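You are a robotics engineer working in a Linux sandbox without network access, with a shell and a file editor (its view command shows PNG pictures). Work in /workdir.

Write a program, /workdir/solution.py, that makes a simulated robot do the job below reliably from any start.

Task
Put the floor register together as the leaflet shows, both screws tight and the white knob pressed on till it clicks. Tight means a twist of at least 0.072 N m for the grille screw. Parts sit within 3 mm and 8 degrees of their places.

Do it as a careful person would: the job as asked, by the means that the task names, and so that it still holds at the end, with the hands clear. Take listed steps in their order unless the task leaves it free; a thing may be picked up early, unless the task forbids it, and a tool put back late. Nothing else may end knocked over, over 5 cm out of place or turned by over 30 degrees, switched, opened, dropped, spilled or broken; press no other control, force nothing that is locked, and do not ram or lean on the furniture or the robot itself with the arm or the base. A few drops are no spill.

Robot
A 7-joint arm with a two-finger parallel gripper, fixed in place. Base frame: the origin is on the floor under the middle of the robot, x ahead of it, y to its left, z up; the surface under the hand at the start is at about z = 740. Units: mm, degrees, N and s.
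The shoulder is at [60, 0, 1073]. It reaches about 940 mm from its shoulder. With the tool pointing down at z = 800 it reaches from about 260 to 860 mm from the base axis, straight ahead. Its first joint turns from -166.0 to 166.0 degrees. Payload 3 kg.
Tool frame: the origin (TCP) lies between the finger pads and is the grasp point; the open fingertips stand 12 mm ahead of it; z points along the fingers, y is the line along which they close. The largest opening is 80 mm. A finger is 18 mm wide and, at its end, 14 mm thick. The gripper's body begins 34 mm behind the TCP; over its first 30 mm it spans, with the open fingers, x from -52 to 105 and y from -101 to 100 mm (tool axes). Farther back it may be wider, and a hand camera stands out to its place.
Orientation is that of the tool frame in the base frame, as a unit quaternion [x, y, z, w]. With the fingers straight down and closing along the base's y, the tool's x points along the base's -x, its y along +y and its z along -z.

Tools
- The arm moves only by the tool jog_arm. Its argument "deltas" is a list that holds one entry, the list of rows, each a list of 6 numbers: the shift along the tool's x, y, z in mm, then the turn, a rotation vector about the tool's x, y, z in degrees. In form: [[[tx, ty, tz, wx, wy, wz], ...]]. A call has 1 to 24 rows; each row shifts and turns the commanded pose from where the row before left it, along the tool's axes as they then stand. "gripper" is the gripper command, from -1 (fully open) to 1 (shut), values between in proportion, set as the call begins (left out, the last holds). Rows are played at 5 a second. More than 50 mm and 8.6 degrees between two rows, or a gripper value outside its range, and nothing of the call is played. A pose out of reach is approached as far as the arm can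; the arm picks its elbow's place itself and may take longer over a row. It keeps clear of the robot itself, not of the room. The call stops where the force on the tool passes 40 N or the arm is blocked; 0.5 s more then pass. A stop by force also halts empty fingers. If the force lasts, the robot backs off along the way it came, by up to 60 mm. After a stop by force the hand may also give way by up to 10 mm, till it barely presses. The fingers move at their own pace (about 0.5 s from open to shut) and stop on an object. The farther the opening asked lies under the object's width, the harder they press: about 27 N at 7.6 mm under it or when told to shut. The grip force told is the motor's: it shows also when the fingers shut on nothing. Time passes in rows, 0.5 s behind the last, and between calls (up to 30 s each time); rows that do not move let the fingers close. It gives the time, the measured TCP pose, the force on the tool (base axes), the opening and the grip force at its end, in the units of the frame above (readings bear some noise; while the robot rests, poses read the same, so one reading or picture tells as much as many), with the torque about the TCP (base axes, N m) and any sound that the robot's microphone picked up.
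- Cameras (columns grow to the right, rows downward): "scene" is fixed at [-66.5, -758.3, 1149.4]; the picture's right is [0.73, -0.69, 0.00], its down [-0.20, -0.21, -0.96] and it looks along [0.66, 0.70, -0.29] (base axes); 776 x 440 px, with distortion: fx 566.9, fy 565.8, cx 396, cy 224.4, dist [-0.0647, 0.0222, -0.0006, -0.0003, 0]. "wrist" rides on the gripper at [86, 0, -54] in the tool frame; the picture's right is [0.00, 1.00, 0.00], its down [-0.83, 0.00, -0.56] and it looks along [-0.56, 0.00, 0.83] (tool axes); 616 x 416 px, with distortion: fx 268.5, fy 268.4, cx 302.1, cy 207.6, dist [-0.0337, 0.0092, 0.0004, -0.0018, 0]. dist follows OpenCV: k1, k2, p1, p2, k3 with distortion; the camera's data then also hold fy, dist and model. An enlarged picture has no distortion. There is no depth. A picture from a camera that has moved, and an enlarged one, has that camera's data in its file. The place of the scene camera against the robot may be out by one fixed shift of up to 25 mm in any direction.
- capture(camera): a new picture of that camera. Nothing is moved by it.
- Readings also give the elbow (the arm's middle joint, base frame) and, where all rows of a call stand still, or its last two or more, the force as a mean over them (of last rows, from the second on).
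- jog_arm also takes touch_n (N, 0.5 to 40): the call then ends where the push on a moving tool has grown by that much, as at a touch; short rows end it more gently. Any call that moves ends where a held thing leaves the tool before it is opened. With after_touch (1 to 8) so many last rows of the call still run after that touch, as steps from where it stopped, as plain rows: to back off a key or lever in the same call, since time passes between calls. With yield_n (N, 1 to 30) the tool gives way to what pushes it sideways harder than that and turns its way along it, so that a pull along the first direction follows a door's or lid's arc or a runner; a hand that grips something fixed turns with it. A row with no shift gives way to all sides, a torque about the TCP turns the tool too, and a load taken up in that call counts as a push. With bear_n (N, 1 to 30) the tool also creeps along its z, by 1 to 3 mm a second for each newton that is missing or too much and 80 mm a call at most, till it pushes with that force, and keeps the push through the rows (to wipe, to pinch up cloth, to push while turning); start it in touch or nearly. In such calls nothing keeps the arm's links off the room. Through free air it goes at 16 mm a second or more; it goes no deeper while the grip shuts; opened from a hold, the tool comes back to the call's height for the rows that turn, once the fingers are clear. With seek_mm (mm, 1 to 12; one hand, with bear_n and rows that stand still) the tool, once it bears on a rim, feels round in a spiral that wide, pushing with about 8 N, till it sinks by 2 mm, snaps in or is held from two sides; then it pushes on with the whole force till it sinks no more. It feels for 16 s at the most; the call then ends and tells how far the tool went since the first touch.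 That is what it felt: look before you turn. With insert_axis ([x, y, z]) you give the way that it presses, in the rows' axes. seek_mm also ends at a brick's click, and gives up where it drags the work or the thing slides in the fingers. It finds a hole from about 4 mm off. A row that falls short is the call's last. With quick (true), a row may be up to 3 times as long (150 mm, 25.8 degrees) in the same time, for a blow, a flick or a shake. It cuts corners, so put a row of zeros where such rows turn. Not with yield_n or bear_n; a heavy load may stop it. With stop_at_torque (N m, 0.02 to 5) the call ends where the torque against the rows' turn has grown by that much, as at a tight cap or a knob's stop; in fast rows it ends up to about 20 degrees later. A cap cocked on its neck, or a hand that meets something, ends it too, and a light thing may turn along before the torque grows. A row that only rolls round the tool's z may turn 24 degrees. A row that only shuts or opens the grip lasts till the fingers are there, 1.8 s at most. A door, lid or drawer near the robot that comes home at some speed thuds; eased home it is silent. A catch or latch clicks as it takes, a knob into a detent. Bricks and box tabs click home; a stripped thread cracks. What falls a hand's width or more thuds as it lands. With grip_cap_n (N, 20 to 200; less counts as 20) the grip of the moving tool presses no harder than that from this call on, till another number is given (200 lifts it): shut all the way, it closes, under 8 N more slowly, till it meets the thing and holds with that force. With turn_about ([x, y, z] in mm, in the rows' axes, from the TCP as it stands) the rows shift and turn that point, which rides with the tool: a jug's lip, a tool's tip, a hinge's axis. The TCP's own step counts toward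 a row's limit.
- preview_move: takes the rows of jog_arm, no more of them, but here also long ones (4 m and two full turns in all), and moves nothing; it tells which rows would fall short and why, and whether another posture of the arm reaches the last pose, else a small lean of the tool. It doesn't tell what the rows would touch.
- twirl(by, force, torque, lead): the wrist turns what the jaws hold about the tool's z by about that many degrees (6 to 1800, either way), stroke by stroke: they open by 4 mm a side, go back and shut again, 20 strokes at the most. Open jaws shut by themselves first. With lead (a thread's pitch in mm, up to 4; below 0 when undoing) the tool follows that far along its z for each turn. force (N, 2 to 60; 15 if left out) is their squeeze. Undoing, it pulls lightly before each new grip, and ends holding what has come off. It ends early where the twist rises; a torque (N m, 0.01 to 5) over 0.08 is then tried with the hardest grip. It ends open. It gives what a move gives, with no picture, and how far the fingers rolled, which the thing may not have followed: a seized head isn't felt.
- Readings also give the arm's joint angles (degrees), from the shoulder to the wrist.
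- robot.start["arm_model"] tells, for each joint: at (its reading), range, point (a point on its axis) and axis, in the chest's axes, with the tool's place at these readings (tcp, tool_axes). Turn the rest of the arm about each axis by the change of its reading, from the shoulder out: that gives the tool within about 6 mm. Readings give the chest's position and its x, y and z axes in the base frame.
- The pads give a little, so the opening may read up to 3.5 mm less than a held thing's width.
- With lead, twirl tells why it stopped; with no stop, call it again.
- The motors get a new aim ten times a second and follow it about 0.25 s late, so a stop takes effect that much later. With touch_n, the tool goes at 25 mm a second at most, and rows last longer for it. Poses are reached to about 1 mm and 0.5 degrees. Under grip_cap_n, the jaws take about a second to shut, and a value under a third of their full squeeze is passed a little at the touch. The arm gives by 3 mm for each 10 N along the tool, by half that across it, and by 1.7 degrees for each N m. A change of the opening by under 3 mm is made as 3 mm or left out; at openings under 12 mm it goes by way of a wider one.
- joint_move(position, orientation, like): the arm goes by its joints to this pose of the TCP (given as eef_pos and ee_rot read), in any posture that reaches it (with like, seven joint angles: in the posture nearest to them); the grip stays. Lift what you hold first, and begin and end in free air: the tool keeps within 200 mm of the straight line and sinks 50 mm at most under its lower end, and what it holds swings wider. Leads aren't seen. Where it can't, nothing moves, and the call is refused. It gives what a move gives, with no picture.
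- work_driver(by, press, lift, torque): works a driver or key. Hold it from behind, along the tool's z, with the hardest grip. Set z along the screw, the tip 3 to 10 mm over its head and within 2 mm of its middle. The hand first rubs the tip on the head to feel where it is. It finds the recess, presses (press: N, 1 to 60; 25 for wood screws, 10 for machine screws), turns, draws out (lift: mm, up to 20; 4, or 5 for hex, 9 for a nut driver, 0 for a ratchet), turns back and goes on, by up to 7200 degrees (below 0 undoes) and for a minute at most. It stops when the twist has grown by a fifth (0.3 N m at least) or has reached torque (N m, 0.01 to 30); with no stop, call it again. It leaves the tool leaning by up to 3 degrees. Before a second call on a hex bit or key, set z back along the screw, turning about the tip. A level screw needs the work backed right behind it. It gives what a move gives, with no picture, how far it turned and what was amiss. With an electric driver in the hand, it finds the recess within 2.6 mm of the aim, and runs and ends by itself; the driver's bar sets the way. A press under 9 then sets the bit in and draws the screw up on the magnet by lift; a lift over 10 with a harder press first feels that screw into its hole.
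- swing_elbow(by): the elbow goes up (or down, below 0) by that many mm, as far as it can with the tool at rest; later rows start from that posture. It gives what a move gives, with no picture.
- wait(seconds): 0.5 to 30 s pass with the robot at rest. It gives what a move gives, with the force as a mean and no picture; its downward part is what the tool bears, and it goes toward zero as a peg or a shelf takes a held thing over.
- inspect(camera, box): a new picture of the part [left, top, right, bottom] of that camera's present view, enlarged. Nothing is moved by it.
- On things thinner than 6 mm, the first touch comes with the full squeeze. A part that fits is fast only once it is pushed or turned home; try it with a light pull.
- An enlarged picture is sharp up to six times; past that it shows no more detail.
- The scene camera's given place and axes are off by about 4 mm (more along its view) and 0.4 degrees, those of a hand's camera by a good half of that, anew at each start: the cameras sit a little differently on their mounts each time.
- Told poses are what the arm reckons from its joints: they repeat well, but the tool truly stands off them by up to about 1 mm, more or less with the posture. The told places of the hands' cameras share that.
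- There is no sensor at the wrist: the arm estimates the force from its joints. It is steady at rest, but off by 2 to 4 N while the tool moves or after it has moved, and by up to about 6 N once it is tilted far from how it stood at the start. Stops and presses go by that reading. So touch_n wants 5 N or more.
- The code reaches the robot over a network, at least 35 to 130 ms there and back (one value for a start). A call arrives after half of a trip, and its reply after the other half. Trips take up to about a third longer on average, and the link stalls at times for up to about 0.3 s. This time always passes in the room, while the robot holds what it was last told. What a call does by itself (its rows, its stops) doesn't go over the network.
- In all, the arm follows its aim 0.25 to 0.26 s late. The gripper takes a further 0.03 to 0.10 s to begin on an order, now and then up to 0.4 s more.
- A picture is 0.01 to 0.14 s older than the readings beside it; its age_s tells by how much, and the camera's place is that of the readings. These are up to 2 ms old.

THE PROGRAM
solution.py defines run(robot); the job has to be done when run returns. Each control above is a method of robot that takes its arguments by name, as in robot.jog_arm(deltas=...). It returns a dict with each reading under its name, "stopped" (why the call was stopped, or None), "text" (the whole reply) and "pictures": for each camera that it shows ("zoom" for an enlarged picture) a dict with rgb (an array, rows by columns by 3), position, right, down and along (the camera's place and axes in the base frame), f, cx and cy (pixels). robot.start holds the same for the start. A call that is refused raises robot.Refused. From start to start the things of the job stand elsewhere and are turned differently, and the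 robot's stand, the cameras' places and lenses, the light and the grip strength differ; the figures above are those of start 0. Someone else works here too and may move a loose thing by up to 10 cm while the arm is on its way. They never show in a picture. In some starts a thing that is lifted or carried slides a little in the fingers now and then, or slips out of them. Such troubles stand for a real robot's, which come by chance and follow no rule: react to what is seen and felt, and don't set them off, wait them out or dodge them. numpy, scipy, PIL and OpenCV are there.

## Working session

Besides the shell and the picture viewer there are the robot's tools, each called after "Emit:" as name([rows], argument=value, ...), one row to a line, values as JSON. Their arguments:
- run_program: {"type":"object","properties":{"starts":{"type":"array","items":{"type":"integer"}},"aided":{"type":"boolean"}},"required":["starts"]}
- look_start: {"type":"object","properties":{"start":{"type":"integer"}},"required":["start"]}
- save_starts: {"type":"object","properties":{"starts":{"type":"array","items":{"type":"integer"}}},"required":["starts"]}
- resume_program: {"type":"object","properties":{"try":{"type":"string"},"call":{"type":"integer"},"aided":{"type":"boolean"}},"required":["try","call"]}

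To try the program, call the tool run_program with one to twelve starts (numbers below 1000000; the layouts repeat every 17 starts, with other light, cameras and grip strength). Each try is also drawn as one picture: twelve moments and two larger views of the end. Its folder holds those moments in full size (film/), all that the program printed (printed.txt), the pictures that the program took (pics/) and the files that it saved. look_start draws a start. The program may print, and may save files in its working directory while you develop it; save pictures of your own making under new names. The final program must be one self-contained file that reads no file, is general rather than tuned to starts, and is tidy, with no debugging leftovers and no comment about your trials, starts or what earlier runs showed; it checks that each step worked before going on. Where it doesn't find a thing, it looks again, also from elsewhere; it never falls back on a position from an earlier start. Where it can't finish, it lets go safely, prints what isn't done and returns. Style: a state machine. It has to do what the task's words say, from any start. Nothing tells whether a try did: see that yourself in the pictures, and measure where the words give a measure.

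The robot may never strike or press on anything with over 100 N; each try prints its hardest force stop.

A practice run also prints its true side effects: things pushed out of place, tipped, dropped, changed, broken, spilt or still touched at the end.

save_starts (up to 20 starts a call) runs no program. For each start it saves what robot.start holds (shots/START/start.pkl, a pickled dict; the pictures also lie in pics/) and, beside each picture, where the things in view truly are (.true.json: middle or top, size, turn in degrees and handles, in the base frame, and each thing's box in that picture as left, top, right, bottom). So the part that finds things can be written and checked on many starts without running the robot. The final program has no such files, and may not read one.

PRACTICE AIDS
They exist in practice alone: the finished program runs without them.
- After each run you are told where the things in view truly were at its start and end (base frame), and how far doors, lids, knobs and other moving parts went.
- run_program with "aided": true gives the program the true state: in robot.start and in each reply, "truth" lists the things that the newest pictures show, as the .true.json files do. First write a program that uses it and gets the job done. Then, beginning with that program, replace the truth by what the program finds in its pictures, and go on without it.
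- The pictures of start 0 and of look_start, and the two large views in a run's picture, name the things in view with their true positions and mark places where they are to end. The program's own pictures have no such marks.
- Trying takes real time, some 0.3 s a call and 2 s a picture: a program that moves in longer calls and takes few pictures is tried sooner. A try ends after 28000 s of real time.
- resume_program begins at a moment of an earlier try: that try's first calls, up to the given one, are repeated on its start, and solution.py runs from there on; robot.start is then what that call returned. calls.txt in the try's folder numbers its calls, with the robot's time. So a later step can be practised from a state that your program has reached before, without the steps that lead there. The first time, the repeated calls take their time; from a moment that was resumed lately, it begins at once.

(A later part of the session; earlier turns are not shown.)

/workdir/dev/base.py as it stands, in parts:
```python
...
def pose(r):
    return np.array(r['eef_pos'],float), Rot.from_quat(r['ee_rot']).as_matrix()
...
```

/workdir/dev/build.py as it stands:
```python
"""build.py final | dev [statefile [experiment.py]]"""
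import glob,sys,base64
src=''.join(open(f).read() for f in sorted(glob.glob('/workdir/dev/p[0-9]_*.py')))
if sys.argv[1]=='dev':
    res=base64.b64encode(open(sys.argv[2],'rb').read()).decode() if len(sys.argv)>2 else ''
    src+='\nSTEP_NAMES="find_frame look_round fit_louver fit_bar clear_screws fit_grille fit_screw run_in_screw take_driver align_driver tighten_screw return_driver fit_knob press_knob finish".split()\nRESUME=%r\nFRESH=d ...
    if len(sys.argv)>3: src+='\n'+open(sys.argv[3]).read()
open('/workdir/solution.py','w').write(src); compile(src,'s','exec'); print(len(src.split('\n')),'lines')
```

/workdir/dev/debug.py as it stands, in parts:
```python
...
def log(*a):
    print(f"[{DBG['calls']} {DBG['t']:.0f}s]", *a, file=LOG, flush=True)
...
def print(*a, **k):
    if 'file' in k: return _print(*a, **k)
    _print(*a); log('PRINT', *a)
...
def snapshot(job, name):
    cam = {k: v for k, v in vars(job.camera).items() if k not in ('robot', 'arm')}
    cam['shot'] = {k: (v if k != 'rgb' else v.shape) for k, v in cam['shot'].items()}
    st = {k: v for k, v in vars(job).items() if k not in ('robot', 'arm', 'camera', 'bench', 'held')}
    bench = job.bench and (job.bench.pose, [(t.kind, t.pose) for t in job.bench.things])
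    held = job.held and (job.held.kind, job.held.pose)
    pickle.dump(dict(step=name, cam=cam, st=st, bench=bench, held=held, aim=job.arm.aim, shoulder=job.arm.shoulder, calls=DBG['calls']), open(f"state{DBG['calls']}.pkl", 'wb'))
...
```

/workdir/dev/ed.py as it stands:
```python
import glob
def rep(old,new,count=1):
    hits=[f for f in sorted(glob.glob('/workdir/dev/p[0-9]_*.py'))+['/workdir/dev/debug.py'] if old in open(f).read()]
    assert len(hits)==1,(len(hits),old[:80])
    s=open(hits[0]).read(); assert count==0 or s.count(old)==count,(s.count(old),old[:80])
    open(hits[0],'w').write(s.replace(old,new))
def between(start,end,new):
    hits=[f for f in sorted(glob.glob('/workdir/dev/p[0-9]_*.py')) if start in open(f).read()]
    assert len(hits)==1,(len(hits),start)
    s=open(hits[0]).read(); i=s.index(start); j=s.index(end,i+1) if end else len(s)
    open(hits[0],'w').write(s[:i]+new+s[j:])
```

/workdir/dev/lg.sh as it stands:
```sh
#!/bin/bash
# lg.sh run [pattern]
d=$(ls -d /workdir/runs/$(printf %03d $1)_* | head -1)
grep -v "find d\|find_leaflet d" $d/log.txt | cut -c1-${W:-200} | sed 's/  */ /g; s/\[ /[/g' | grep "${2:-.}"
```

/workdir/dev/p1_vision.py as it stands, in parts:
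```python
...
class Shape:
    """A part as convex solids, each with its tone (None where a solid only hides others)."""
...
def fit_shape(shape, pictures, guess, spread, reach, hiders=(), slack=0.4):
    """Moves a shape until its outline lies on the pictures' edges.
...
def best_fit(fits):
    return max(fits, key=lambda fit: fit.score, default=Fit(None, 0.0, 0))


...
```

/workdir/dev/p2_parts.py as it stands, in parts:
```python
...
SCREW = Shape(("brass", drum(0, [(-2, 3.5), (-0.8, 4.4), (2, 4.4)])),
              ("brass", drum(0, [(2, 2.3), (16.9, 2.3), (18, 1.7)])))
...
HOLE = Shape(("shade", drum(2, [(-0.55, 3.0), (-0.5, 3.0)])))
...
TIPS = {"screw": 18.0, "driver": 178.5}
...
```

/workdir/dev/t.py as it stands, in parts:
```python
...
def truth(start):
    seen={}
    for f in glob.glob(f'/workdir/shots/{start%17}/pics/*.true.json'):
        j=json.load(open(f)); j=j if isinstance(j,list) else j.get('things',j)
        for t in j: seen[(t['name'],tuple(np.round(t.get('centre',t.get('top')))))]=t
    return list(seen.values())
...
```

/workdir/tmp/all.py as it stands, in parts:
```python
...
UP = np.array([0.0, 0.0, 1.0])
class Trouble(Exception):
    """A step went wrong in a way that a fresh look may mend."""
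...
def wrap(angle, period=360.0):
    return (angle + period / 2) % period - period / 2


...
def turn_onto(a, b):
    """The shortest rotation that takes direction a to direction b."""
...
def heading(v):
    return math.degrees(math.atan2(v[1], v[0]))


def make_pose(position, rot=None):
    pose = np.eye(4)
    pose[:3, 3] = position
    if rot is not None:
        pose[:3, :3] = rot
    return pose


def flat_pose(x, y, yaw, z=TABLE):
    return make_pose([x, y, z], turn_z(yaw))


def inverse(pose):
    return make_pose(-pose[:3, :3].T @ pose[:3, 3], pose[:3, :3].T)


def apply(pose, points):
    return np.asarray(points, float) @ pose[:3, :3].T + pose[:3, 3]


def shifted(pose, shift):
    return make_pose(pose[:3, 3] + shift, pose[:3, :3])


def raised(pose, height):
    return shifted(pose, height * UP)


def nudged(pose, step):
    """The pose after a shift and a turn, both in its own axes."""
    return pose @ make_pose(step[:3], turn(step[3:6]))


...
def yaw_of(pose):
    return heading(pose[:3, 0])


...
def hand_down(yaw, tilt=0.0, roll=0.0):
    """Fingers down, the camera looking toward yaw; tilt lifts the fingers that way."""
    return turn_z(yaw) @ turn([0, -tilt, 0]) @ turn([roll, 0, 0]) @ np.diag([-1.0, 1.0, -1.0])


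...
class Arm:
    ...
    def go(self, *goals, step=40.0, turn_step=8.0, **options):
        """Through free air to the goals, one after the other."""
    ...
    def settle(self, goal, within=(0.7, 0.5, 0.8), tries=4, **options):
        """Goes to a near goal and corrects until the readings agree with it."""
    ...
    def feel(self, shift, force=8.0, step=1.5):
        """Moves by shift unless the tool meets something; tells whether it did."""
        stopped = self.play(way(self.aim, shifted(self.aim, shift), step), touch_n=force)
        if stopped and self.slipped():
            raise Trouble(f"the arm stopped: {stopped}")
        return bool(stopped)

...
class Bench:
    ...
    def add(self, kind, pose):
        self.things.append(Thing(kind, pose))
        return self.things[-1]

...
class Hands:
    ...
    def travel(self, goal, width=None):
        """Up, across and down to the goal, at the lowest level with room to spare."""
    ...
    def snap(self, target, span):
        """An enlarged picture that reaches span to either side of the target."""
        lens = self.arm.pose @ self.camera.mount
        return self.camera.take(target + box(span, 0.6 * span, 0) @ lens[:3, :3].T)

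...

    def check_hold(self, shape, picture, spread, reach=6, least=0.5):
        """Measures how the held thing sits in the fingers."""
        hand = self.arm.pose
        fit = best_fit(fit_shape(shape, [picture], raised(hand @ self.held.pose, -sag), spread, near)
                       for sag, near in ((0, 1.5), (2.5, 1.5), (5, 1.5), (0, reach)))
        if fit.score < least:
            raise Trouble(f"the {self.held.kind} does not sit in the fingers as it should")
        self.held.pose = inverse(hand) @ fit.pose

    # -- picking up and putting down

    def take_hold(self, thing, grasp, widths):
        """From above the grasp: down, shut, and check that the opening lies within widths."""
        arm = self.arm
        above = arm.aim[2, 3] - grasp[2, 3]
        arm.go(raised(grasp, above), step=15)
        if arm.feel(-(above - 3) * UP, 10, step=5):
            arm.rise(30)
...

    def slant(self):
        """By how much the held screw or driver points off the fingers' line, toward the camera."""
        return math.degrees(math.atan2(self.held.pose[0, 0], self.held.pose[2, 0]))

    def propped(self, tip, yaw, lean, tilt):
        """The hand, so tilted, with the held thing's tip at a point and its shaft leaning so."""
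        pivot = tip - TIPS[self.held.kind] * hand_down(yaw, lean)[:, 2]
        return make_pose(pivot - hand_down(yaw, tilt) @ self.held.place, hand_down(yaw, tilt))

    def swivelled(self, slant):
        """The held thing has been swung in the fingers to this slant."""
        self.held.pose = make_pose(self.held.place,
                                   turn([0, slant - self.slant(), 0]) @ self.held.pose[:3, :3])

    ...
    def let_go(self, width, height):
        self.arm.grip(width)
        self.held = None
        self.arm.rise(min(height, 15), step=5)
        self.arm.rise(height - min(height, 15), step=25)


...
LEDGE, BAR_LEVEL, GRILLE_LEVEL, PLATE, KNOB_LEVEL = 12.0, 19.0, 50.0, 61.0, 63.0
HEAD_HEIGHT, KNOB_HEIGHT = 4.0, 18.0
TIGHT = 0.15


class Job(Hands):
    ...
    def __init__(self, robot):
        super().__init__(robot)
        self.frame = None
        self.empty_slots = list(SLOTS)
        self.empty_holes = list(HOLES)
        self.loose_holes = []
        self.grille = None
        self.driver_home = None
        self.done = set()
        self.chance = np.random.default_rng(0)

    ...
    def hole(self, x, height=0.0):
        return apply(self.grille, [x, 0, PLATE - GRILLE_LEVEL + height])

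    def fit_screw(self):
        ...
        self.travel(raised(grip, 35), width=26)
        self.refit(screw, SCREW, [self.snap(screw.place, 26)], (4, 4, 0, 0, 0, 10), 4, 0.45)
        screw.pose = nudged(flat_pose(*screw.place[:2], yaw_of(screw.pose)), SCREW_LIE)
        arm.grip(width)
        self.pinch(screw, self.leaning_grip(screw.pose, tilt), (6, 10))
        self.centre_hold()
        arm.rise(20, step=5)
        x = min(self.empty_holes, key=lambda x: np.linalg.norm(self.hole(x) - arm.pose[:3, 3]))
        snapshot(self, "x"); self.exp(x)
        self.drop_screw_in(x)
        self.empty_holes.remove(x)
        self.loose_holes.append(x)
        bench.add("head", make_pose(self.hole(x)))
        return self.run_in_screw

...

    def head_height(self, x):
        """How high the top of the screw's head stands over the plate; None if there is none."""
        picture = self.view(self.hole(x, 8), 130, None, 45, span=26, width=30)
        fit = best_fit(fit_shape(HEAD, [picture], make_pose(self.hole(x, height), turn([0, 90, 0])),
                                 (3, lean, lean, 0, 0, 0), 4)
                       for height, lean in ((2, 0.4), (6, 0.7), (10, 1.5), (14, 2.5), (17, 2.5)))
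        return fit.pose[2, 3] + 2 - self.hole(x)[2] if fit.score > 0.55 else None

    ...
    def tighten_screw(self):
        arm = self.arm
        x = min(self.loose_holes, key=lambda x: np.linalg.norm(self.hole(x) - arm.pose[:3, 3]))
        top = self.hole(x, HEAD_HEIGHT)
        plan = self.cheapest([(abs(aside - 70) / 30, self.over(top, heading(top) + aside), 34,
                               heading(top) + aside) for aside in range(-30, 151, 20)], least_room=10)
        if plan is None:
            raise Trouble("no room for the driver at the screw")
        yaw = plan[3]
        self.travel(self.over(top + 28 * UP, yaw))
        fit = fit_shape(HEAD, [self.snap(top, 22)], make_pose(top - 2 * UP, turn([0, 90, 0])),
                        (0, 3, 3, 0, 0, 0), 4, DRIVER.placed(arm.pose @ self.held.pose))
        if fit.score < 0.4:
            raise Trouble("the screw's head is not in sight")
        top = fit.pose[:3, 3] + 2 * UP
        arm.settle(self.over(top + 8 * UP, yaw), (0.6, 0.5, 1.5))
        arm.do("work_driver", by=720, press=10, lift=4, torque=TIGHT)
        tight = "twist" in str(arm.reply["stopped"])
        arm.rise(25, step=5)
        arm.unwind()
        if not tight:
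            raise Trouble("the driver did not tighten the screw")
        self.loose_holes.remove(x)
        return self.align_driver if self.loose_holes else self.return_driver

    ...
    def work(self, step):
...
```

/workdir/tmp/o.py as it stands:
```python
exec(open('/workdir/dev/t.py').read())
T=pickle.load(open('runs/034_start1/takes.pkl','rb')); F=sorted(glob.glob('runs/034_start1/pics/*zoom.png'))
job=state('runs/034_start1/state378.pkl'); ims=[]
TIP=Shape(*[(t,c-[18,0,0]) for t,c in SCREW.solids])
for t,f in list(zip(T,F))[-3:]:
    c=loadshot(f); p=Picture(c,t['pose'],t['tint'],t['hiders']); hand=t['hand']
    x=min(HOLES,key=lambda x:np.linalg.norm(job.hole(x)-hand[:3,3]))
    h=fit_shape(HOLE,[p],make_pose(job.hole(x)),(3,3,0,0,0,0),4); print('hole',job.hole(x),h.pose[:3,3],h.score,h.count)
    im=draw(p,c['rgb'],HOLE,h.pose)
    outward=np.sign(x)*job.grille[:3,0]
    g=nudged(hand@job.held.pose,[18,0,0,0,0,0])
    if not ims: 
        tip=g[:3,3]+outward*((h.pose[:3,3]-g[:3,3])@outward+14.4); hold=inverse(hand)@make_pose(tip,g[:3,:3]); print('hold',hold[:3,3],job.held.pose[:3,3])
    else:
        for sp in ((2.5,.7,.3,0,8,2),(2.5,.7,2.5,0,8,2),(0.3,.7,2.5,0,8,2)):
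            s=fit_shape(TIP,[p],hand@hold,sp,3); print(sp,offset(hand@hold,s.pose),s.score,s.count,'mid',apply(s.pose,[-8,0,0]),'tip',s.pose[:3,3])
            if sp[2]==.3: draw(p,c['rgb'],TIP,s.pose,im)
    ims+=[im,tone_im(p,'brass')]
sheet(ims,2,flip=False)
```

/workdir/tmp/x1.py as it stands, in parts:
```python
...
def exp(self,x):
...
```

View /workdir/tmp/a.png

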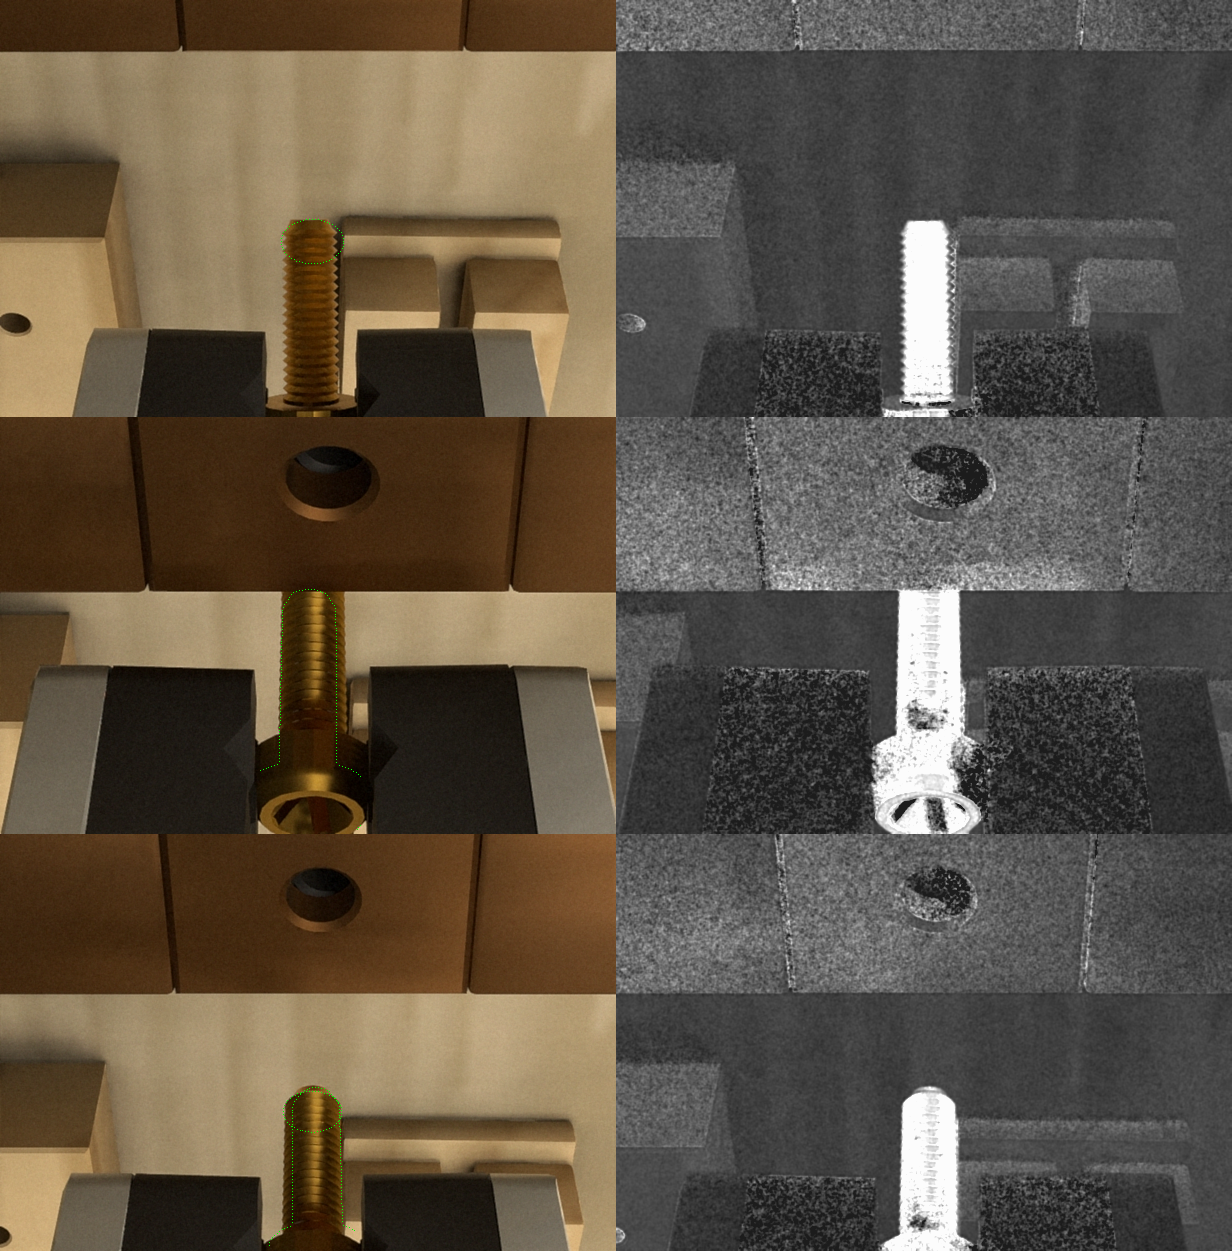

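```bash
cd /workdir && sed -i 's/for t,f in list(zip(T,F))\[-3:\]:/for t,f in zip(T[-3:],F[-3:]):/' tmp/o.py && sed -i "s/ims+=\[im,tone_im(p,'brass')\]/ims+=[im]/" tmp/o.py && python3 tmp/o.py
```

```text
hole [ 543.46 -110.97  801.  ] [ 544.7  -110.38  801.  ] 0.9466666666666667 75
hold [-2.23 -0.   28.12] [-3.49 -0.   10.12]
hole [ 543.46 -110.97  801.  ] [ 545.04 -110.4   801.  ] 0.9193548387096774 62
(2.5, 0.7, 0.3, 0, 8, 2) [-0.49 -0.19  0.13  0.   -5.69 -0.11] 1.0 121 mid [ 544.25 -126.6   818.53] tip [ 544.23 -125.81  810.57]
(2.5, 0.7, 2.5, 0, 8, 2) [-3.13 -0.25  2.89  0.   -3.75 -0.27] 1.0 120 mid [ 544.31 -123.57  821.19] tip [ 544.31 -123.05  813.21]
(0.3, 0.7, 2.5, 0, 8, 2) [-0.14 -0.18 -0.17  0.   -6.18 -0.12] 0.9918032786885246 122 mid [ 544.24 -126.97  818.17] tip [ 544.21 -126.11  810.22]
hole [ 543.46 -110.97  801.  ] [ 544.92 -110.36  801.  ] 1.0 66
(2.5, 0.7, 0.3, 0, 8, 2) [-0.4  -0.17  0.13  0.   -5.97 -0.24] 0.971830985915493 142 mid [ 543.61 -111.14  817.34] tip [ 543.6  -110.31  809.39]
(2.5, 0.7, 2.5, 0, 8, 2) [-2.98 -0.18  2.82  0.   -3.98 -0.05] 0.9788732394366197 142 mid [ 543.67 -108.17  819.94] tip [ 543.64 -107.61  811.96]
(0.3, 0.7, 2.5, 0, 8, 2) [-0.14 -0.17 -0.1   0.   -6.42 -0.28] 0.9366197183098591 142 mid [ 543.6  -111.43  817.07] tip [ 543.6  -110.53  809.12]
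```

View /workdir/tmp/a.png

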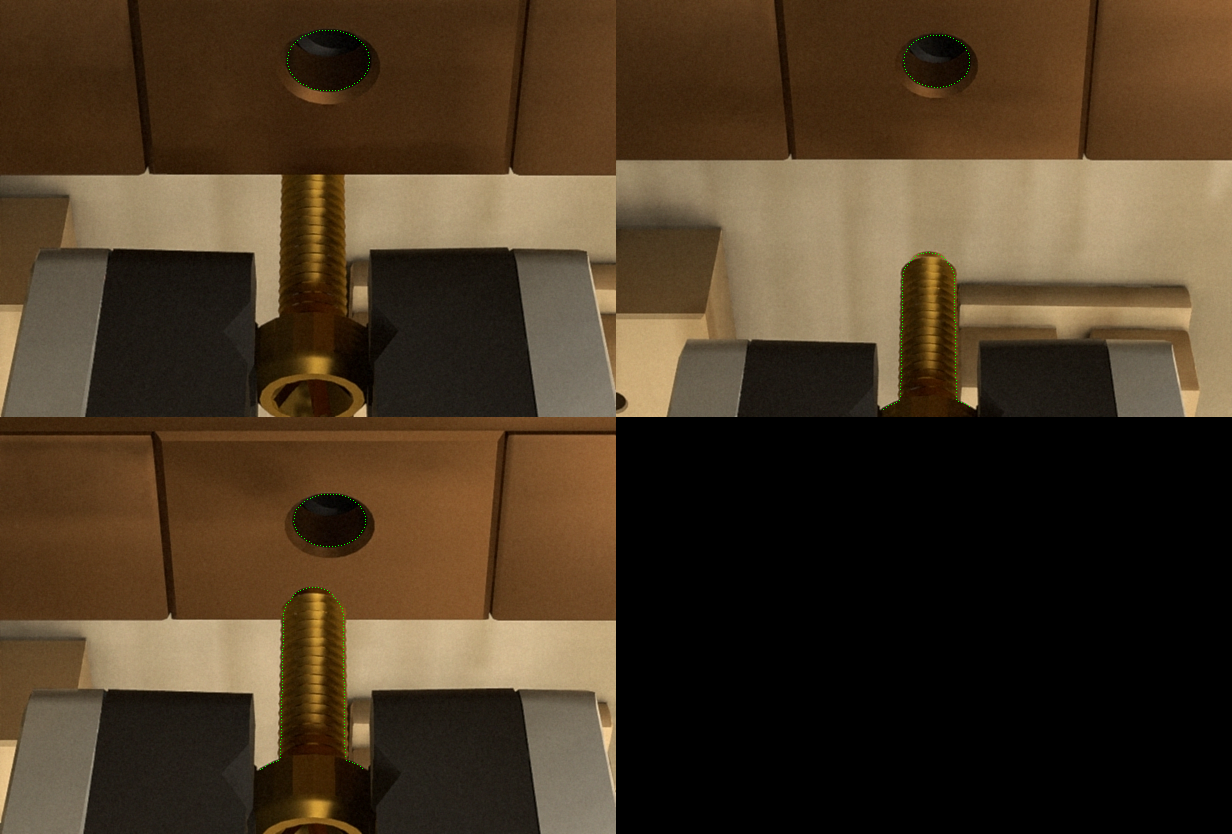

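```bash
cd /workdir && cat > tmp/e.py <<'EOF'
import sys; sys.path.insert(0,'dev')
from ed import *
between('''    def check_hold(self''','''    # -- picking up''','''    def check_hold(self, shape, picture, spread, reach=6, least=0.5, about=0.0):
        """Measures how the held thing sits in the fingers; spread holds at x = about."""
        hand, pivot = self.arm.pose, make_pose([about, 0, 0])
        shape = Shape(*[(tone, corners - [about, 0, 0]) for tone, corners in shape.solids])
        guess = hand @ self.held.pose @ pivot
        fit = best_fit(fit_shape(shape, [picture], raised(guess, -sag), spread, near)
                       for sag, near in ((0, 1.5), (2.5, 1.5), (5, 1.5), (0, reach)))
        if fit.score < least:
            raise Trouble(f"the {self.held.kind} does not sit in the fingers as it should")
        self.held.pose = inverse(hand) @ fit.pose @ inverse(pivot)

''')
rep('''    def slant(self):''','''    def tip(self):
        """Where the tip of the held screw or driver is."""
        return apply(self.arm.pose @ self.held.pose, [TIPS[self.held.kind], 0, 0])

    def tip_is_at(self, point, direction):
        """A touch has shown that, along this direction, the tip is level with the point."""
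        shift = direction * ((point - self.tip()) @ direction)
        self.held.pose = shifted(self.held.pose, shift @ self.arm.pose[:3, :3])

    def upright(self, tip, yaw):
        """The hand that holds the screw or driver plumb, with its tip at that point."""
        hold = self.held.pose
        rot = turn_onto(hand_down(yaw) @ hold[:3, 0], -UP) @ hand_down(yaw)
        return make_pose(tip - rot @ apply(hold, [TIPS[self.held.kind], 0, 0]), rot)

    def slant(self):''')
between('''        snapshot(self, "x"); self.exp(x)''','''    def head_height''','''        self.swing_screw(x)
        self.drop_screw_in(x)
        self.empty_holes.remove(x)
        self.loose_holes.append(x)
        return self.fit_screw

    def find_hole(self, x, picture):
        fit = best_fit(fit_shape(HOLE, [picture], make_pose(self.hole(x + along)), (3, 3, 0, 0, 0, 0), 3)
                       for along in (0, 2.5, -2.5))
        if fit.score < 0.6:
            raise Trouble("the screw's hole is not in sight")
        return fit.pose[:3, 3]

    def swing_screw(self, x):
        """Holds the tip against the grille's end and moves the hand until the screw hangs plumb."""
        arm, outward = self.arm, np.sign(x) * self.grille[:3, 0]
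        yaw, slant = heading(outward), self.slant()
        end = self.hole(x, -4) + HOLE_TO_END * outward
        self.travel(self.propped(end + 5 * outward + 20 * UP, yaw, -slant, 0))
        arm.settle(self.propped(end + 5 * outward, yaw, -slant, 0), (1, 1, 0.6), touch_n=12)
        arm.go(*[self.propped(end, yaw, lean, 0) for lean in np.linspace(-slant, 4, 10)],
               step=2, touch_n=15)
        self.swivelled(0)
        self.tip_is_at(self.find_hole(x, self.snap(self.hole(x), 18)) + HOLE_TO_END * outward, outward)
        arm.go(shifted(arm.aim, 2 * outward), shifted(arm.aim, 2 * outward + 14 * UP), step=4)

    def drop_screw_in(self, x):
        arm, outward = self.arm, np.sign(x) * self.grille[:3, 0]
        yaw, mouth, spread = heading(outward), self.hole(x), (2.5, 0.7, 0.3, 0, 8, 2)
        for miss in (0, 0, 1, -1, 2, -2):
            arm.go(self.upright(mouth + 9 * UP, yaw), step=5)
            picture = self.snap(mouth + 6 * UP, 24)
            self.check_hold(SCREW, picture, spread, 4, 0.5, TIPS["screw"])
            mouth = self.find_hole(x, picture)
            arm.settle(self.upright(mouth + 2.5 * UP + miss * outward, yaw), (0.4, 0.4, 1))
            arm.feel(-15 * UP, 5, step=1)
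            depth = mouth[2] - self.tip()[2]
            log("depth", depth, self.tip() - mouth)
            if depth > 9:
                break
            if depth < 2.5:
                self.tip_is_at(mouth, UP)
                spread = (0.3, 0.7, 2.5, 0, 8, 2)
        else:
            raise Trouble("the screw does not go into its hole")
        self.let_go(18, 30)
        self.heads[x] = self.bench.add("head", make_pose(mouth))

''')
rep('''HEAD_HEIGHT, KNOB_HEIGHT = 4.0, 18.0
''','''HEAD_HEIGHT, KNOB_HEIGHT = 4.0, 18.0
HOLE_TO_END = 14.4
''')
rep('''        self.loose_holes = []
''','''        self.loose_holes = []
        self.heads = {}
''')
rep('''        top = self.hole(x, HEAD_HEIGHT)
''','''        top = self.heads[x].place + 9 * UP
''')
rep('''by=720, press=10''','''by=7200, press=10''')
EOF
python3 tmp/e.py; sed -i 's/FRESH=dict(driver_home=None)/FRESH=dict(driver_home=None,heads={})/' dev/build.py; python3 dev/build.py dev runs/031_start1/state338.pkl
```

```text
1891 lines
```

Emit:
resume_program(try="031", call=337)

```text
refused: try: one of 023_start1, 024_start1, 025_start1, 026_start1, 027_start1, 028_start1, 029_start1, 030_start1, 031_start1, 032_start1, 033_start1, 034_start1
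```

Emit:
resume_program(try="031_start1", call=337)

```text
start 1: the program ran to its end; ended at 594 s after 32 calls; force stops 0; side effects: none; picture: runs/035_start1/film.png
truly, at the start (base frame, mm): louver middle [400.0, 294.0, 750.0], turned -92.0 degrees; louver middle [406.0, 361.0, 750.0], turned -91.0 degrees; louver middle [402.0, 431.0, 750.0], turned -89.0 degrees; louver middle [390.0, 535.0, 750.0], turned -15.0 degrees; louver middle [563.0, 535.0, 750.0], turned -54.0 degrees; louver middle [639.0, 315.0, 750.0], turned -173.0 degrees; louver middle [524.0, 323.0, 750.0], turned 179.0 degrees; tie bar middle [565.0, -329.0, 772.0], turned -91.0 degrees; floor grille middle [354.0, 72.0, 745.0], turned -88.0 degrees; grille screw middle [464.0, -22.0, 743.0], turned -169.0 degrees; grille screw middle [616.0, -395.0, 743.0], turned -72.0 degrees; slide knob middle [724.0, -288.0, 749.0], turned 21.0 degrees; register frame middle [545.0, 50.0, 768.0], turned -90.0 degrees
truly, at the end (base frame, mm): louver middle [545.0, 51.0, 762.0], turned -90.0 degrees; louver middle [545.0, 93.0, 762.0], turned -90.0 degrees; louver middle [544.0, 135.0, 762.0], turned -90.0 degrees; louver middle [545.0, -75.0, 762.0], turned -90.0 degrees; louver middle [544.0, 177.0, 762.0], turned -90.0 degrees; louver middle [545.0, 9.0, 762.0], turned -90.0 degrees; louver middle [545.0, -33.0, 762.0], turned -90.0 degrees; tie bar middle [544.0, 50.0, 786.0], turned -90.0 degrees; floor grille middle [544.0, 51.0, 795.0], turned 90.0 degrees; grille screw middle [465.0, -31.0, 743.0], turned -167.0 degrees; grille screw middle [544.0, -112.0, 800.0], turned 111.0 degrees; slide knob middle [724.0, -288.0, 749.0], turned 21.0 degrees; screw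 block middle [490.0, -240.0, 749.0], turned -90.0 degrees; register frame middle [545.0, 51.0, 768.0], turned -90.0 degrees; slotted block middle [565.0, -329.0, 749.0], turned -91.0 degrees; leaflet middle [795.0, 43.0, 873.0], turned -91.0 degrees
Traceback (most recent call last):
  File "solution.py", line 1879, in run
    else: job.work(getattr(job, S['step']))
          ~~~~~~~~^^^^^^^^^^^^^^^^^^^^^^^^^
  File "solution.py", line 1758, in work
    step = step()
  File "solution.py", line 1858, in step
    log('STEP', name); DBG['step'] = name; snapshot(job, name)
                                           ~~~~~~~~^^^^^^^^^^^
  File "solution.py", line 1854, in snapshot
    pickle.dump(dict(step=name, cam=cam, st=st, bench=bench, held=held, aim=job.arm.aim, shoulder=job.arm.shoulder, calls=DBG['calls']), open(f"state{DBG['calls']}.pkl", 'wb'))
    ~~~~~~~~~~~^^^^^^^^^^^^^^^^^^^^^^^^^^^^^^^^^^^^^^^^^^^^^^^^^^^^^^^^^^^^^^^^^^^^^^^^^^^^^^^^^^^^^^^^^^^^^^^^^^^^^^^^^^^^^^^^^^^^^^^^^^^^^^^^^^^^^^^^^^^^^^^^^^^^^^^^^^^^^^^^^
_pickle.PicklingError: Can't pickle <class '<run_path>.Thing'>: import of module '<run_path>' failed

calls 370 pics 5 sim 594s real 46s cpu 1s
```

```bash
cd /workdir && W=300 dev/lg.sh 35 | head -40; cat > tmp/e.py <<'EOF'
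import sys; sys.path.insert(0,'dev')
from ed import *
rep('''        self.heads[x] = self.bench.add("head", make_pose(mouth))
''','''        self.heads[x] = mouth + (SCREW_LENGTH - depth) * UP
        self.bench.add("head", make_pose(mouth))
''')
rep('''HOLE_TO_END = 14.4
''','''HOLE_TO_END, SCREW_LENGTH = 14.4, 20.0
''')
rep('''self.heads[x].place + 9 * UP''','''self.heads[x]''')
EOF
python3 tmp/e.py; cat > tmp/x2.py <<'EOF'
def experiment(job):
    job.fit_screw(); job.empty_holes=[]; job.work(job.take_driver)
EOF
python3 dev/build.py dev runs/031_start1/state338.pkl tmp/x2.py
```

```text
[338 0s] STEP fit_screw
[344 549s] fit#1 SCREW locate_screw[0.97, 0.97, 0.96, 0.97] d [0.58 -0.53 2.67 -0. 17.81 3.5 ] score 0.97 n 319 at [621.93 -387.99 742.83] -131.5
[344 549s] locate [443.75 73.61 1.14] -> (array([439.1 , 77.63, 2.83]), array([-0.65, -0.74, -0.15]))
[347 554s] fit#2 SCREW refit d [1.08 -0.5 0. -0. -0. -0.86] score 0.78 n 192 at [620.85 -388.46 744.23] -132.4
[348 555s] grip 18 -> 17.9 0.0
[350 558s] feel [-0. -0. -21.] False h 27.0 aim [-0.72 -1.78 -1.05] F [-0.9, -1.0, 0.6]
[352 560s] settle 2 miss [0.07 0.33 -0.01 -0.11 0.18 -0.17] aim [-1.01 -1.24 -0.69] j [-44. 58. 24. 80. -59. 70. -43.]
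[353 563s] jog_arm {'touch_n': 6} -> stopped in row 11: the force on the tool changed by as much as was asked; the commanded pose now lies on the row's line, as far along as the tool got [623.3 -386.7 754.7] F [-0.8 -1. 2.6] w 17.9 
[353 563s] feel [-0. -0. -16.5] True h 14.7 aim [0. 0. 0.] F [-0.8, -1.0, 2.6]
[354 565s] grip 0 -> 7.9 30.8
[358 575s] settle 1 miss [-0.16 0.81 -0.16 -0.32 0.16 0.01] aim [-0.16 0.81 -0.16] j [-39. 21. 21. 136. -18. 26. 87.]
[361 580s] fit#3 HOLE find_hole[0.98, 0.98, 0.99] d [1.37 -1.5 0. 0. 0. 0. ] score 0.99 n 82 at [544.83 -109.97 801. ] 0.0
[365 585s] fit#4 ? check_hold[1.0, 0.88, 0.68, 1.0] d [-0.34 -0.2 0.12 0. 0.18 -0.46] score 1.00 n 137 at [542.74 -111.24 810.85] -67.5
[365 585s] held screw [-3.51 0.06 9.76] x [-0.18 0.46 57.3 ] y [-0. -57.3 0.46]
[365 585s] fit#5 HOLE find_hole[0.96, 0.96, 0.96] d [1.55 0.93 0. 0. 0. 0. ] score 0.96 n 68 at [545.01 -110.05 801. ] 0.0
[366 586s] settle 1 miss [-0.17 0.34 0.03 -0.26 -0.06 0.01] aim [-0.17 0.34 0.03] j [-37. 19. 22. 137. -16. 27. 89.]
[367 590s] jog_arm {'touch_n': 5} -> stopped in row 15: the force on the tool changed by as much as was asked; the commanded pose now lies on the row's line, as far along as the tool got [544.7 -106.8 816.9] F [0.2 -1.4 -0.4] w 7.8 
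[367 590s] feel [-0. -0. -15.] True h 76.9 aim [0. 0. 0.] F [0.2, -1.4, -0.4]
[367 590s] depth 11.867585405102318 [-0.51 -0.24 -11.87]
[368 591s] grip 18 -> 17.8 0.0
[370 594s] STEP fit_screw
[370 594s] Traceback (most recent call last):
 File "solution.py", line 1879, in run
 else: job.work(getattr(job, S['step']))
 ~~~~~~~~^^^^^^^^^^^^^^^^^^^^^^^^^
 File "solution.py", line 1758, in work
 step = step()
 File "solution.py", line 1858, in step
 log('STEP', name); DBG['step'] = name; snapshot(job, name)
 ~~~~~~~~^^^^^^^^^^^
 File "solution.py", line 1854, in snapshot
 pickle.dump(dict(step=name, cam=cam, st=st, bench=bench, held=held, aim=job.arm.aim, shoulder=job.arm.shoulder, calls=DBG['calls']), open(f"state{DBG['calls']}.pkl", 'wb'))
 ~~~~~~~~~~~^^^^^^^^^^^^^^^^^^^^^^^^^^^^^^^^^^^^^^^^^^^^^^^^^^^^^^^^^^^^^^^^^^^^^^^^^^^^^^^^^^^^^^^^^^^^^^^^^^^^^^^^^^^^^^^^^^^^^^^^^^^^^^^^^^^^^^^^^^^^^^^^^^^^^^^^^^^^^^^^^
_pickle.PicklingError: Can't pickle <class '<run_path>.Thing'>: import of module '<run_path>' failed
1895 lines
```

Emit:
resume_program(try="031_start1", call=337)

```text
start 1: the program ran to its end; ended at 736 s after 70 calls; force stops 1, the hardest at 100 N; side effects: fr driver is still touched; picture: runs/036_start1/film.png
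truly, at the start (base frame, mm): louver middle [400.0, 294.0, 750.0], turned -92.0 degrees; louver middle [406.0, 361.0, 750.0], turned -91.0 degrees; louver middle [402.0, 431.0, 750.0], turned -89.0 degrees; louver middle [390.0, 535.0, 750.0], turned -15.0 degrees; louver middle [563.0, 535.0, 750.0], turned -54.0 degrees; louver middle [639.0, 315.0, 750.0], turned -173.0 degrees; louver middle [524.0, 323.0, 750.0], turned 179.0 degrees; tie bar middle [565.0, -329.0, 772.0], turned -91.0 degrees; floor grille middle [354.0, 72.0, 745.0], turned -88.0 degrees; grille screw middle [464.0, -22.0, 743.0], turned -169.0 degrees; grille screw middle [616.0, -395.0, 743.0], turned -72.0 degrees; slide knob middle [724.0, -288.0, 749.0], turned 21.0 degrees; register frame middle [545.0, 50.0, 768.0], turned -90.0 degrees
truly, at the end (base frame, mm): louver middle [545.0, 51.0, 762.0], turned -90.0 degrees; louver middle [545.0, 93.0, 762.0], turned -90.0 degrees; louver middle [544.0, 135.0, 762.0], turned -90.0 degrees; louver middle [545.0, -75.0, 762.0], turned -90.0 degrees; louver middle [544.0, 177.0, 762.0], turned -90.0 degrees; louver middle [545.0, 9.0, 762.0], turned -90.0 degrees; louver middle [545.0, -33.0, 762.0], turned -90.0 degrees; tie bar middle [544.0, 50.0, 786.0], turned -90.0 degrees; floor grille middle [544.0, 51.0, 795.0], turned 90.0 degrees; grille screw middle [465.0, -31.0, 743.0], turned -167.0 degrees; grille screw middle [544.0, -112.0, 798.0], turned -147.0 degrees; slide knob middle [724.0, -288.0, 749.0], turned 21.0 degrees; cross screwdriver middle [329.0, -292.0, 788.0], turned -86.0 degrees; screw block middle [490.0, -240.0, 749.0], turned -90.0 degrees; slotted block middle [565.0, -329.0, 749.0], turned -91.0 degrees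; register frame middle [545.0, 51.0, 768.0], turned -90.0 degrees
tighten_screw: the driver did not tighten the screw
 job.empty_holes=[]; job.work(job.take_driver)
                                         ~~~~~~~~^^^^^^^^^^^^^^^^^
  File "solution.py", line 1765, in work
    self.recover()
    ~~~~~~~~~~~~^^
  File "solution.py", line 1753, in recover
    self.put_down(self.home)
    ~~~~~~~~~~~~~^^^^^^^^^^^
  File "solution.py", line 1063, in put_down
    self.travel(raised(self.hand_for(pose), 25))
    ~~~~~~~~~~~^^^^^^^^^^^^^^^^^^^^^^^^^^^^^^^^^
  File "solution.py", line 864, in travel
    arm.go(*best, goal, step=40 if self.held is None else 28, **options)
    ~~~~~~^^^^^^^^^^^^^^^^^^^^^^^^^^^^^^^^^^^^^^^^^^^^^^^^^^^^^^^^^^^^^^
  File "solution.py", line 612, in go
    raise Trouble(f"the arm stopped: {stopped}")
<run_path>.Trouble: the arm stopped: stopped in row 20: the force on the tool passed its limit at 100 N (the readings are from after the stop); the commanded pose is now the measured one

calls 408 pics 8 sim 736s real 246s cpu 2s
```

```bash
cd /workdir && W=900 dev/lg.sh 36 | sed -n 20,70p
```

```text
[373 596s] grip 18 -> 17.8 0.1
[375 599s] STEP take_driver
[378 604s] fit#6 DRIVER_CAPS refit d [-0.18 1.4 0. -0. 0. -0.96] score 0.88 n 97 at [322.87 -212.86 756.18] -85.4
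[382 614s] feel [-0. -0. -57.] False h 20.6 aim [-0.01 -1.3 1.83] F [-0.3, -0.1, 0.2]
[385 618s] settle 3 miss [-0.28 -0.16 0.45 0.1 0.36 -0.2 ] aim [-0.32 -0.74 2.01] j [-51. 19. 19. 158. -121. 42. -10.]
[386 620s] grip 0 -> 32.8 30.8
[387 622s] STEP align_driver
[390 635s] jog_arm {'touch_n': 5} -> stopped in row 20: the force on the tool changed by as much as was asked; the commanded pose now lies on the row's line, as far along as the tool got [304.6 -327.3 907.7] F [-0.4 1. -0.5] w 32.8 
[390 635s] feel [-0. -0. -40.] True h 167.7 aim [0. 0. 0.] F [-0.4, 1.0, -0.5]
[394 648s] jog_arm {'touch_n': 5} -> stopped in row 19: the force on the tool changed by as much as was asked; the commanded pose now lies on the row's line, as far along as the tool got [344.3 -278.5 918.9] F [0.3 -2.5 0.3] w 31.5 
[394 648s] feel [-0. -0. -40.] True h 178.9 aim [0. 0. 0.] F [0.3, -2.5, 0.3]
[397 650s] fit#7 DRIVER_NOSE align_driver[0.66, 0.69, 0.55, 0.7, 0.54, 0.31] d [0.11 0.5 3.93 0. -1.57 0.11] score 0.70 n 97 at [341.73 -281.69 962.89] 43.5
[397 650s] STEP tighten_screw
[400 655s] fit#8 HEAD tighten_screw d [0. -2.78 -0.31 0. 0. 0. ] score 0.90 n 59 at [544.53 -112.83 807.45] 0.0
[401 657s] settle 1 miss [0.15 -0.01 0.09 0.04 0.16 -0.01] aim [0.15 -0.01 0.09] j [75. 51. -98. 130. 55. 72. -110.]
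[402 720s] work_driver {'by': 7200, 'press': 10, 'lift': 4, 'torque': 0.15} -> None [545.3 -112. 991.5] F [-1.2 -2. -1.2] w 31.5 ... torque: [-0.02, -0.13, -0.06] | finger_force: 31.6 | joint angles: [73.0, 59.7, -98.6, 128.9, 61.1, 78.0, 87.8] | turned: 492.0
[404 723s] TROUBLE tighten_screw the driver did not tighten the screw
[404 723s] PRINT tighten_screw: the driver did not tighten the screw
[408 736s] jog_arm {} -> stopped in row 20: the force on the tool passed its limit at 100 N (the readings are from after the stop); the commanded pose is now the measured one [323.4 -213.7 792.4] F [-1.7 -3.9 -2.5] w 31.5 
[408 736s] Traceback (most recent call last):
 File "solution.py", line 1759, in work
 step = step()
 File "solution.py", line 1860, in step
 try: return f(job)
 ~^^^^^
 File "solution.py", line 1661, in tighten_screw
 raise Trouble("the driver did not tighten the screw")
<run_path>.Trouble: the driver did not tighten the screw
During handling of the above exception, another exception occurred:
Traceback (most recent call last):
 File "solution.py", line 1879, in run
 if 'experiment' in globals(): experiment(job)
 ~~~~~~~~~~^^^^^
 File "solution.py", line 1894, in experiment
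 job.fit_screw(); job.empty_holes=[]; job.work(job.take_driver)
 ~~~~~~~~^^^^^^^^^^^^^^^^^
 File "solution.py", line 1765, in work
 self.recover()
 ~~~~~~~~~~~~^^
 File "solution.py", line 1753, in recover
 self.put_down(self.home)
 ~~~~~~~~~~~~~^^^^^^^^^^^
 File "solution.py", line 1063, in put_down
 self.travel(raised(self.hand_for(pose), 25))
 ~~~~~~~~~~~^^^^^^^^^^^^^^^^^^^^^^^^^^^^^^^^^
 File "solution.py", line 864, in travel
 arm.go(*best, goal, step=40 if self.held is None else 28, **options)
 ~~~~~~^^^^^^^^^^^^^^^^^^^^^^^^^^^^^^^^^^^^^^^^^^^^^^^^^^^^^^^^^^^^^^
 File "solution.py", line 612, in go
 raise Trouble(f"the arm stopped: {stopped}")
<run_path>.Trouble: the arm stopped: stopped in row 20: the force on the tool passed its limit at 100 N (the readings are from after the stop); the commanded pose is now the measured one
```

View /workdir/runs/036_start1/film.png

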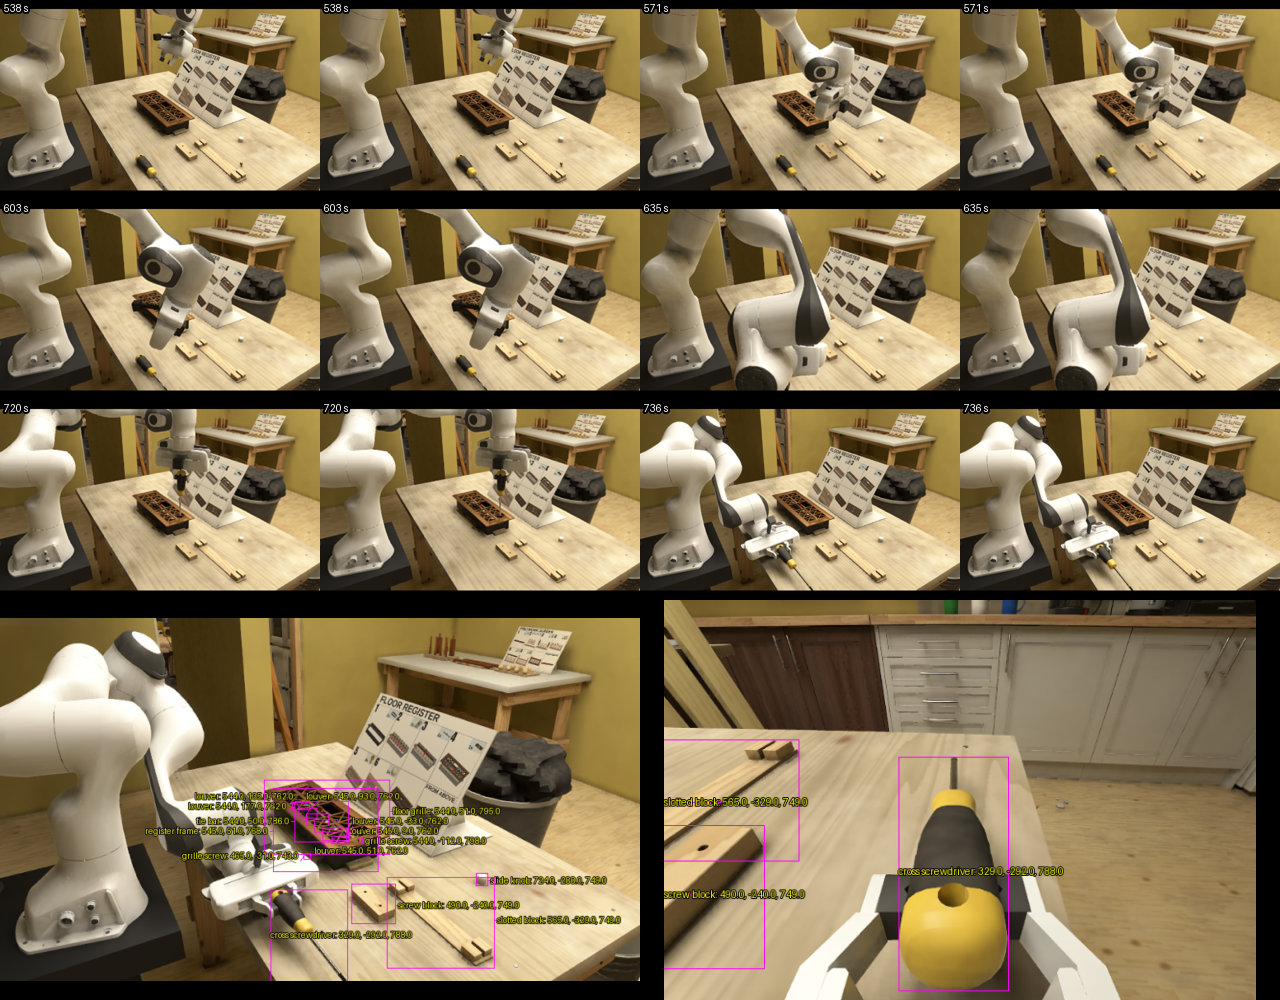

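```bash
cd /workdir && ls runs; grep -l "left the tool" runs/*/*.txt; grep -h "left the tool" runs/*/log.txt runs/*/printed.txt 2>/dev/null | cut -c1-260 | head -20; grep -h "twirl" runs/02[6-9]*/log.txt | cut -c1-420
```

```text
002_start1
003_start0
004_start0
005_start0
006_start0
007_start0
008_start0
009_start0
010_start0
011_start0
012_start0
013_start0
014_start0
015_start0
016_start0
017_start0
018_start0
019_start1
019_start11
019_start14
019_start3
019_start5
019_start9
020_start1
021_start1
022_start1
023_start1
024_start1
025_start1
026_start1
027_start1
028_start1
029_start1
030_start1
031_start1
032_start1
033_start1
034_start1
035_start1
036_start1
runs/023_start1/log.txt
runs/023_start1/printed.txt
[95 149s]     jog_arm {} -> stopped in row 4: the held thing left the tool; the commanded pose is now the measured one  [405.1 422.1 849.7] F [-0.2 -0.3 -0.5] w 0.0 
[95 149s] TROUBLE fit_louver the arm stopped: stopped in row 4: the held thing left the tool; the commanded pose is now the measured one
<run_path>.Trouble: the arm stopped: stopped in row 4: the held thing left the tool; the commanded pose is now the measured one
<run_path>.Trouble: the arm stopped: stopped in row 4: the held thing left the tool; the commanded pose is now the measured one
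[346 605s]     twirl {'by': 1800, 'force': 15} -> None  [ 544.7 -111.3  813.4] F [-0.4 -1.2 -0.9] w 15.2 time_s: 605.0
[347 651s]     twirl {'by': 720, 'force': 15} -> None  [ 544.1 -112.4  813.1] F [-0.4 -1.8  0.5] w 15.9 time_s: 651.1
[339 714s]     twirl {'by': 1080, 'force': 15} -> None  [ 544.7 -112.1  814. ] F [ 0.  -2.6  0.4] w 15.5  ... mean force: [-0.02, -2.68, 0.35] | torque: [0.0, -0.01, -0.03] | finger_force: 0.1 | joint angles: [1.8, 20.4, -13.3, 137.1, 11.7, 23.6, 20.1] | fingers rolled: 780.0 | strokes: 7
```

```bash
cd /workdir && python3 - <<'EOF'
exec(open('/workdir/dev/t.py').read())
for s in range(17):
    T=truth(s); F=[t for t in T if t['name']=='register frame'][0]; P=flat_pose(*F['centre'][:2],F['yaw'])
    if P[:2,1]@P[:2,3]<0: P=nudged(P,[0,0,0,0,0,180])
    out=[]
    for t in T:
        if t['name'] in('grille screw',):
            q=apply(inverse(P),t['centre']); out.append((q.round().astype(int).tolist(),round(wrap(t['yaw']-yaw_of(P))),t.get('tilt')))
    G=[t for t in T if t['name']=='floor grille']
    print(s,np.round(P[:2,3]),round(yaw_of(P)),out,'G',[(apply(inverse(P),t['centre'])[:2].round().tolist(),round(wrap(t['yaw']-yaw_of(P),180))) for t in G], 'K',[(apply(inverse(P),t['centre']).round().tolist()) for t in T if t['name']=='slide knob'])
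EOF
```

```text
0 [595.  50.] -90 [([125, 102, 4], -82, 81), ([171, -110, 14], -150, 79)] G [([36.0, -165.0], 8)] K [[389.0, -7.0, 9.0]]
1 [545.  50.] -90 [([72, -81, 3], -79, 81), ([445, 71, 3], 18, 81)] G [([-22.0, -191.0], 2)] K [[338.0, 179.0, 9.0]]
2 [545. 150.] -90 [([437, 137, 3], 69, 81), ([339, 102, 3], 174, 81)] G [([16.0, -173.0], 5)] K [[390.0, -126.0, 9.0]]
3 [ 421. -350.] -135 [([-9, -220, 10], 168, 180), ([148, 115, 3], 159, 81)] G [([40.0, -173.0], 7)] K [[208.0, -38.0, 9.0]]
4 [595.  50.] -90 [([211, -13, 3], -178, 81)] G [([38.0, -179.0], -6)] K [[308.0, 3.0, 9.0]]Traceback (most recent call last):
  File "<stdin>", line 3, in <module>
IndexError: list index out of range
```

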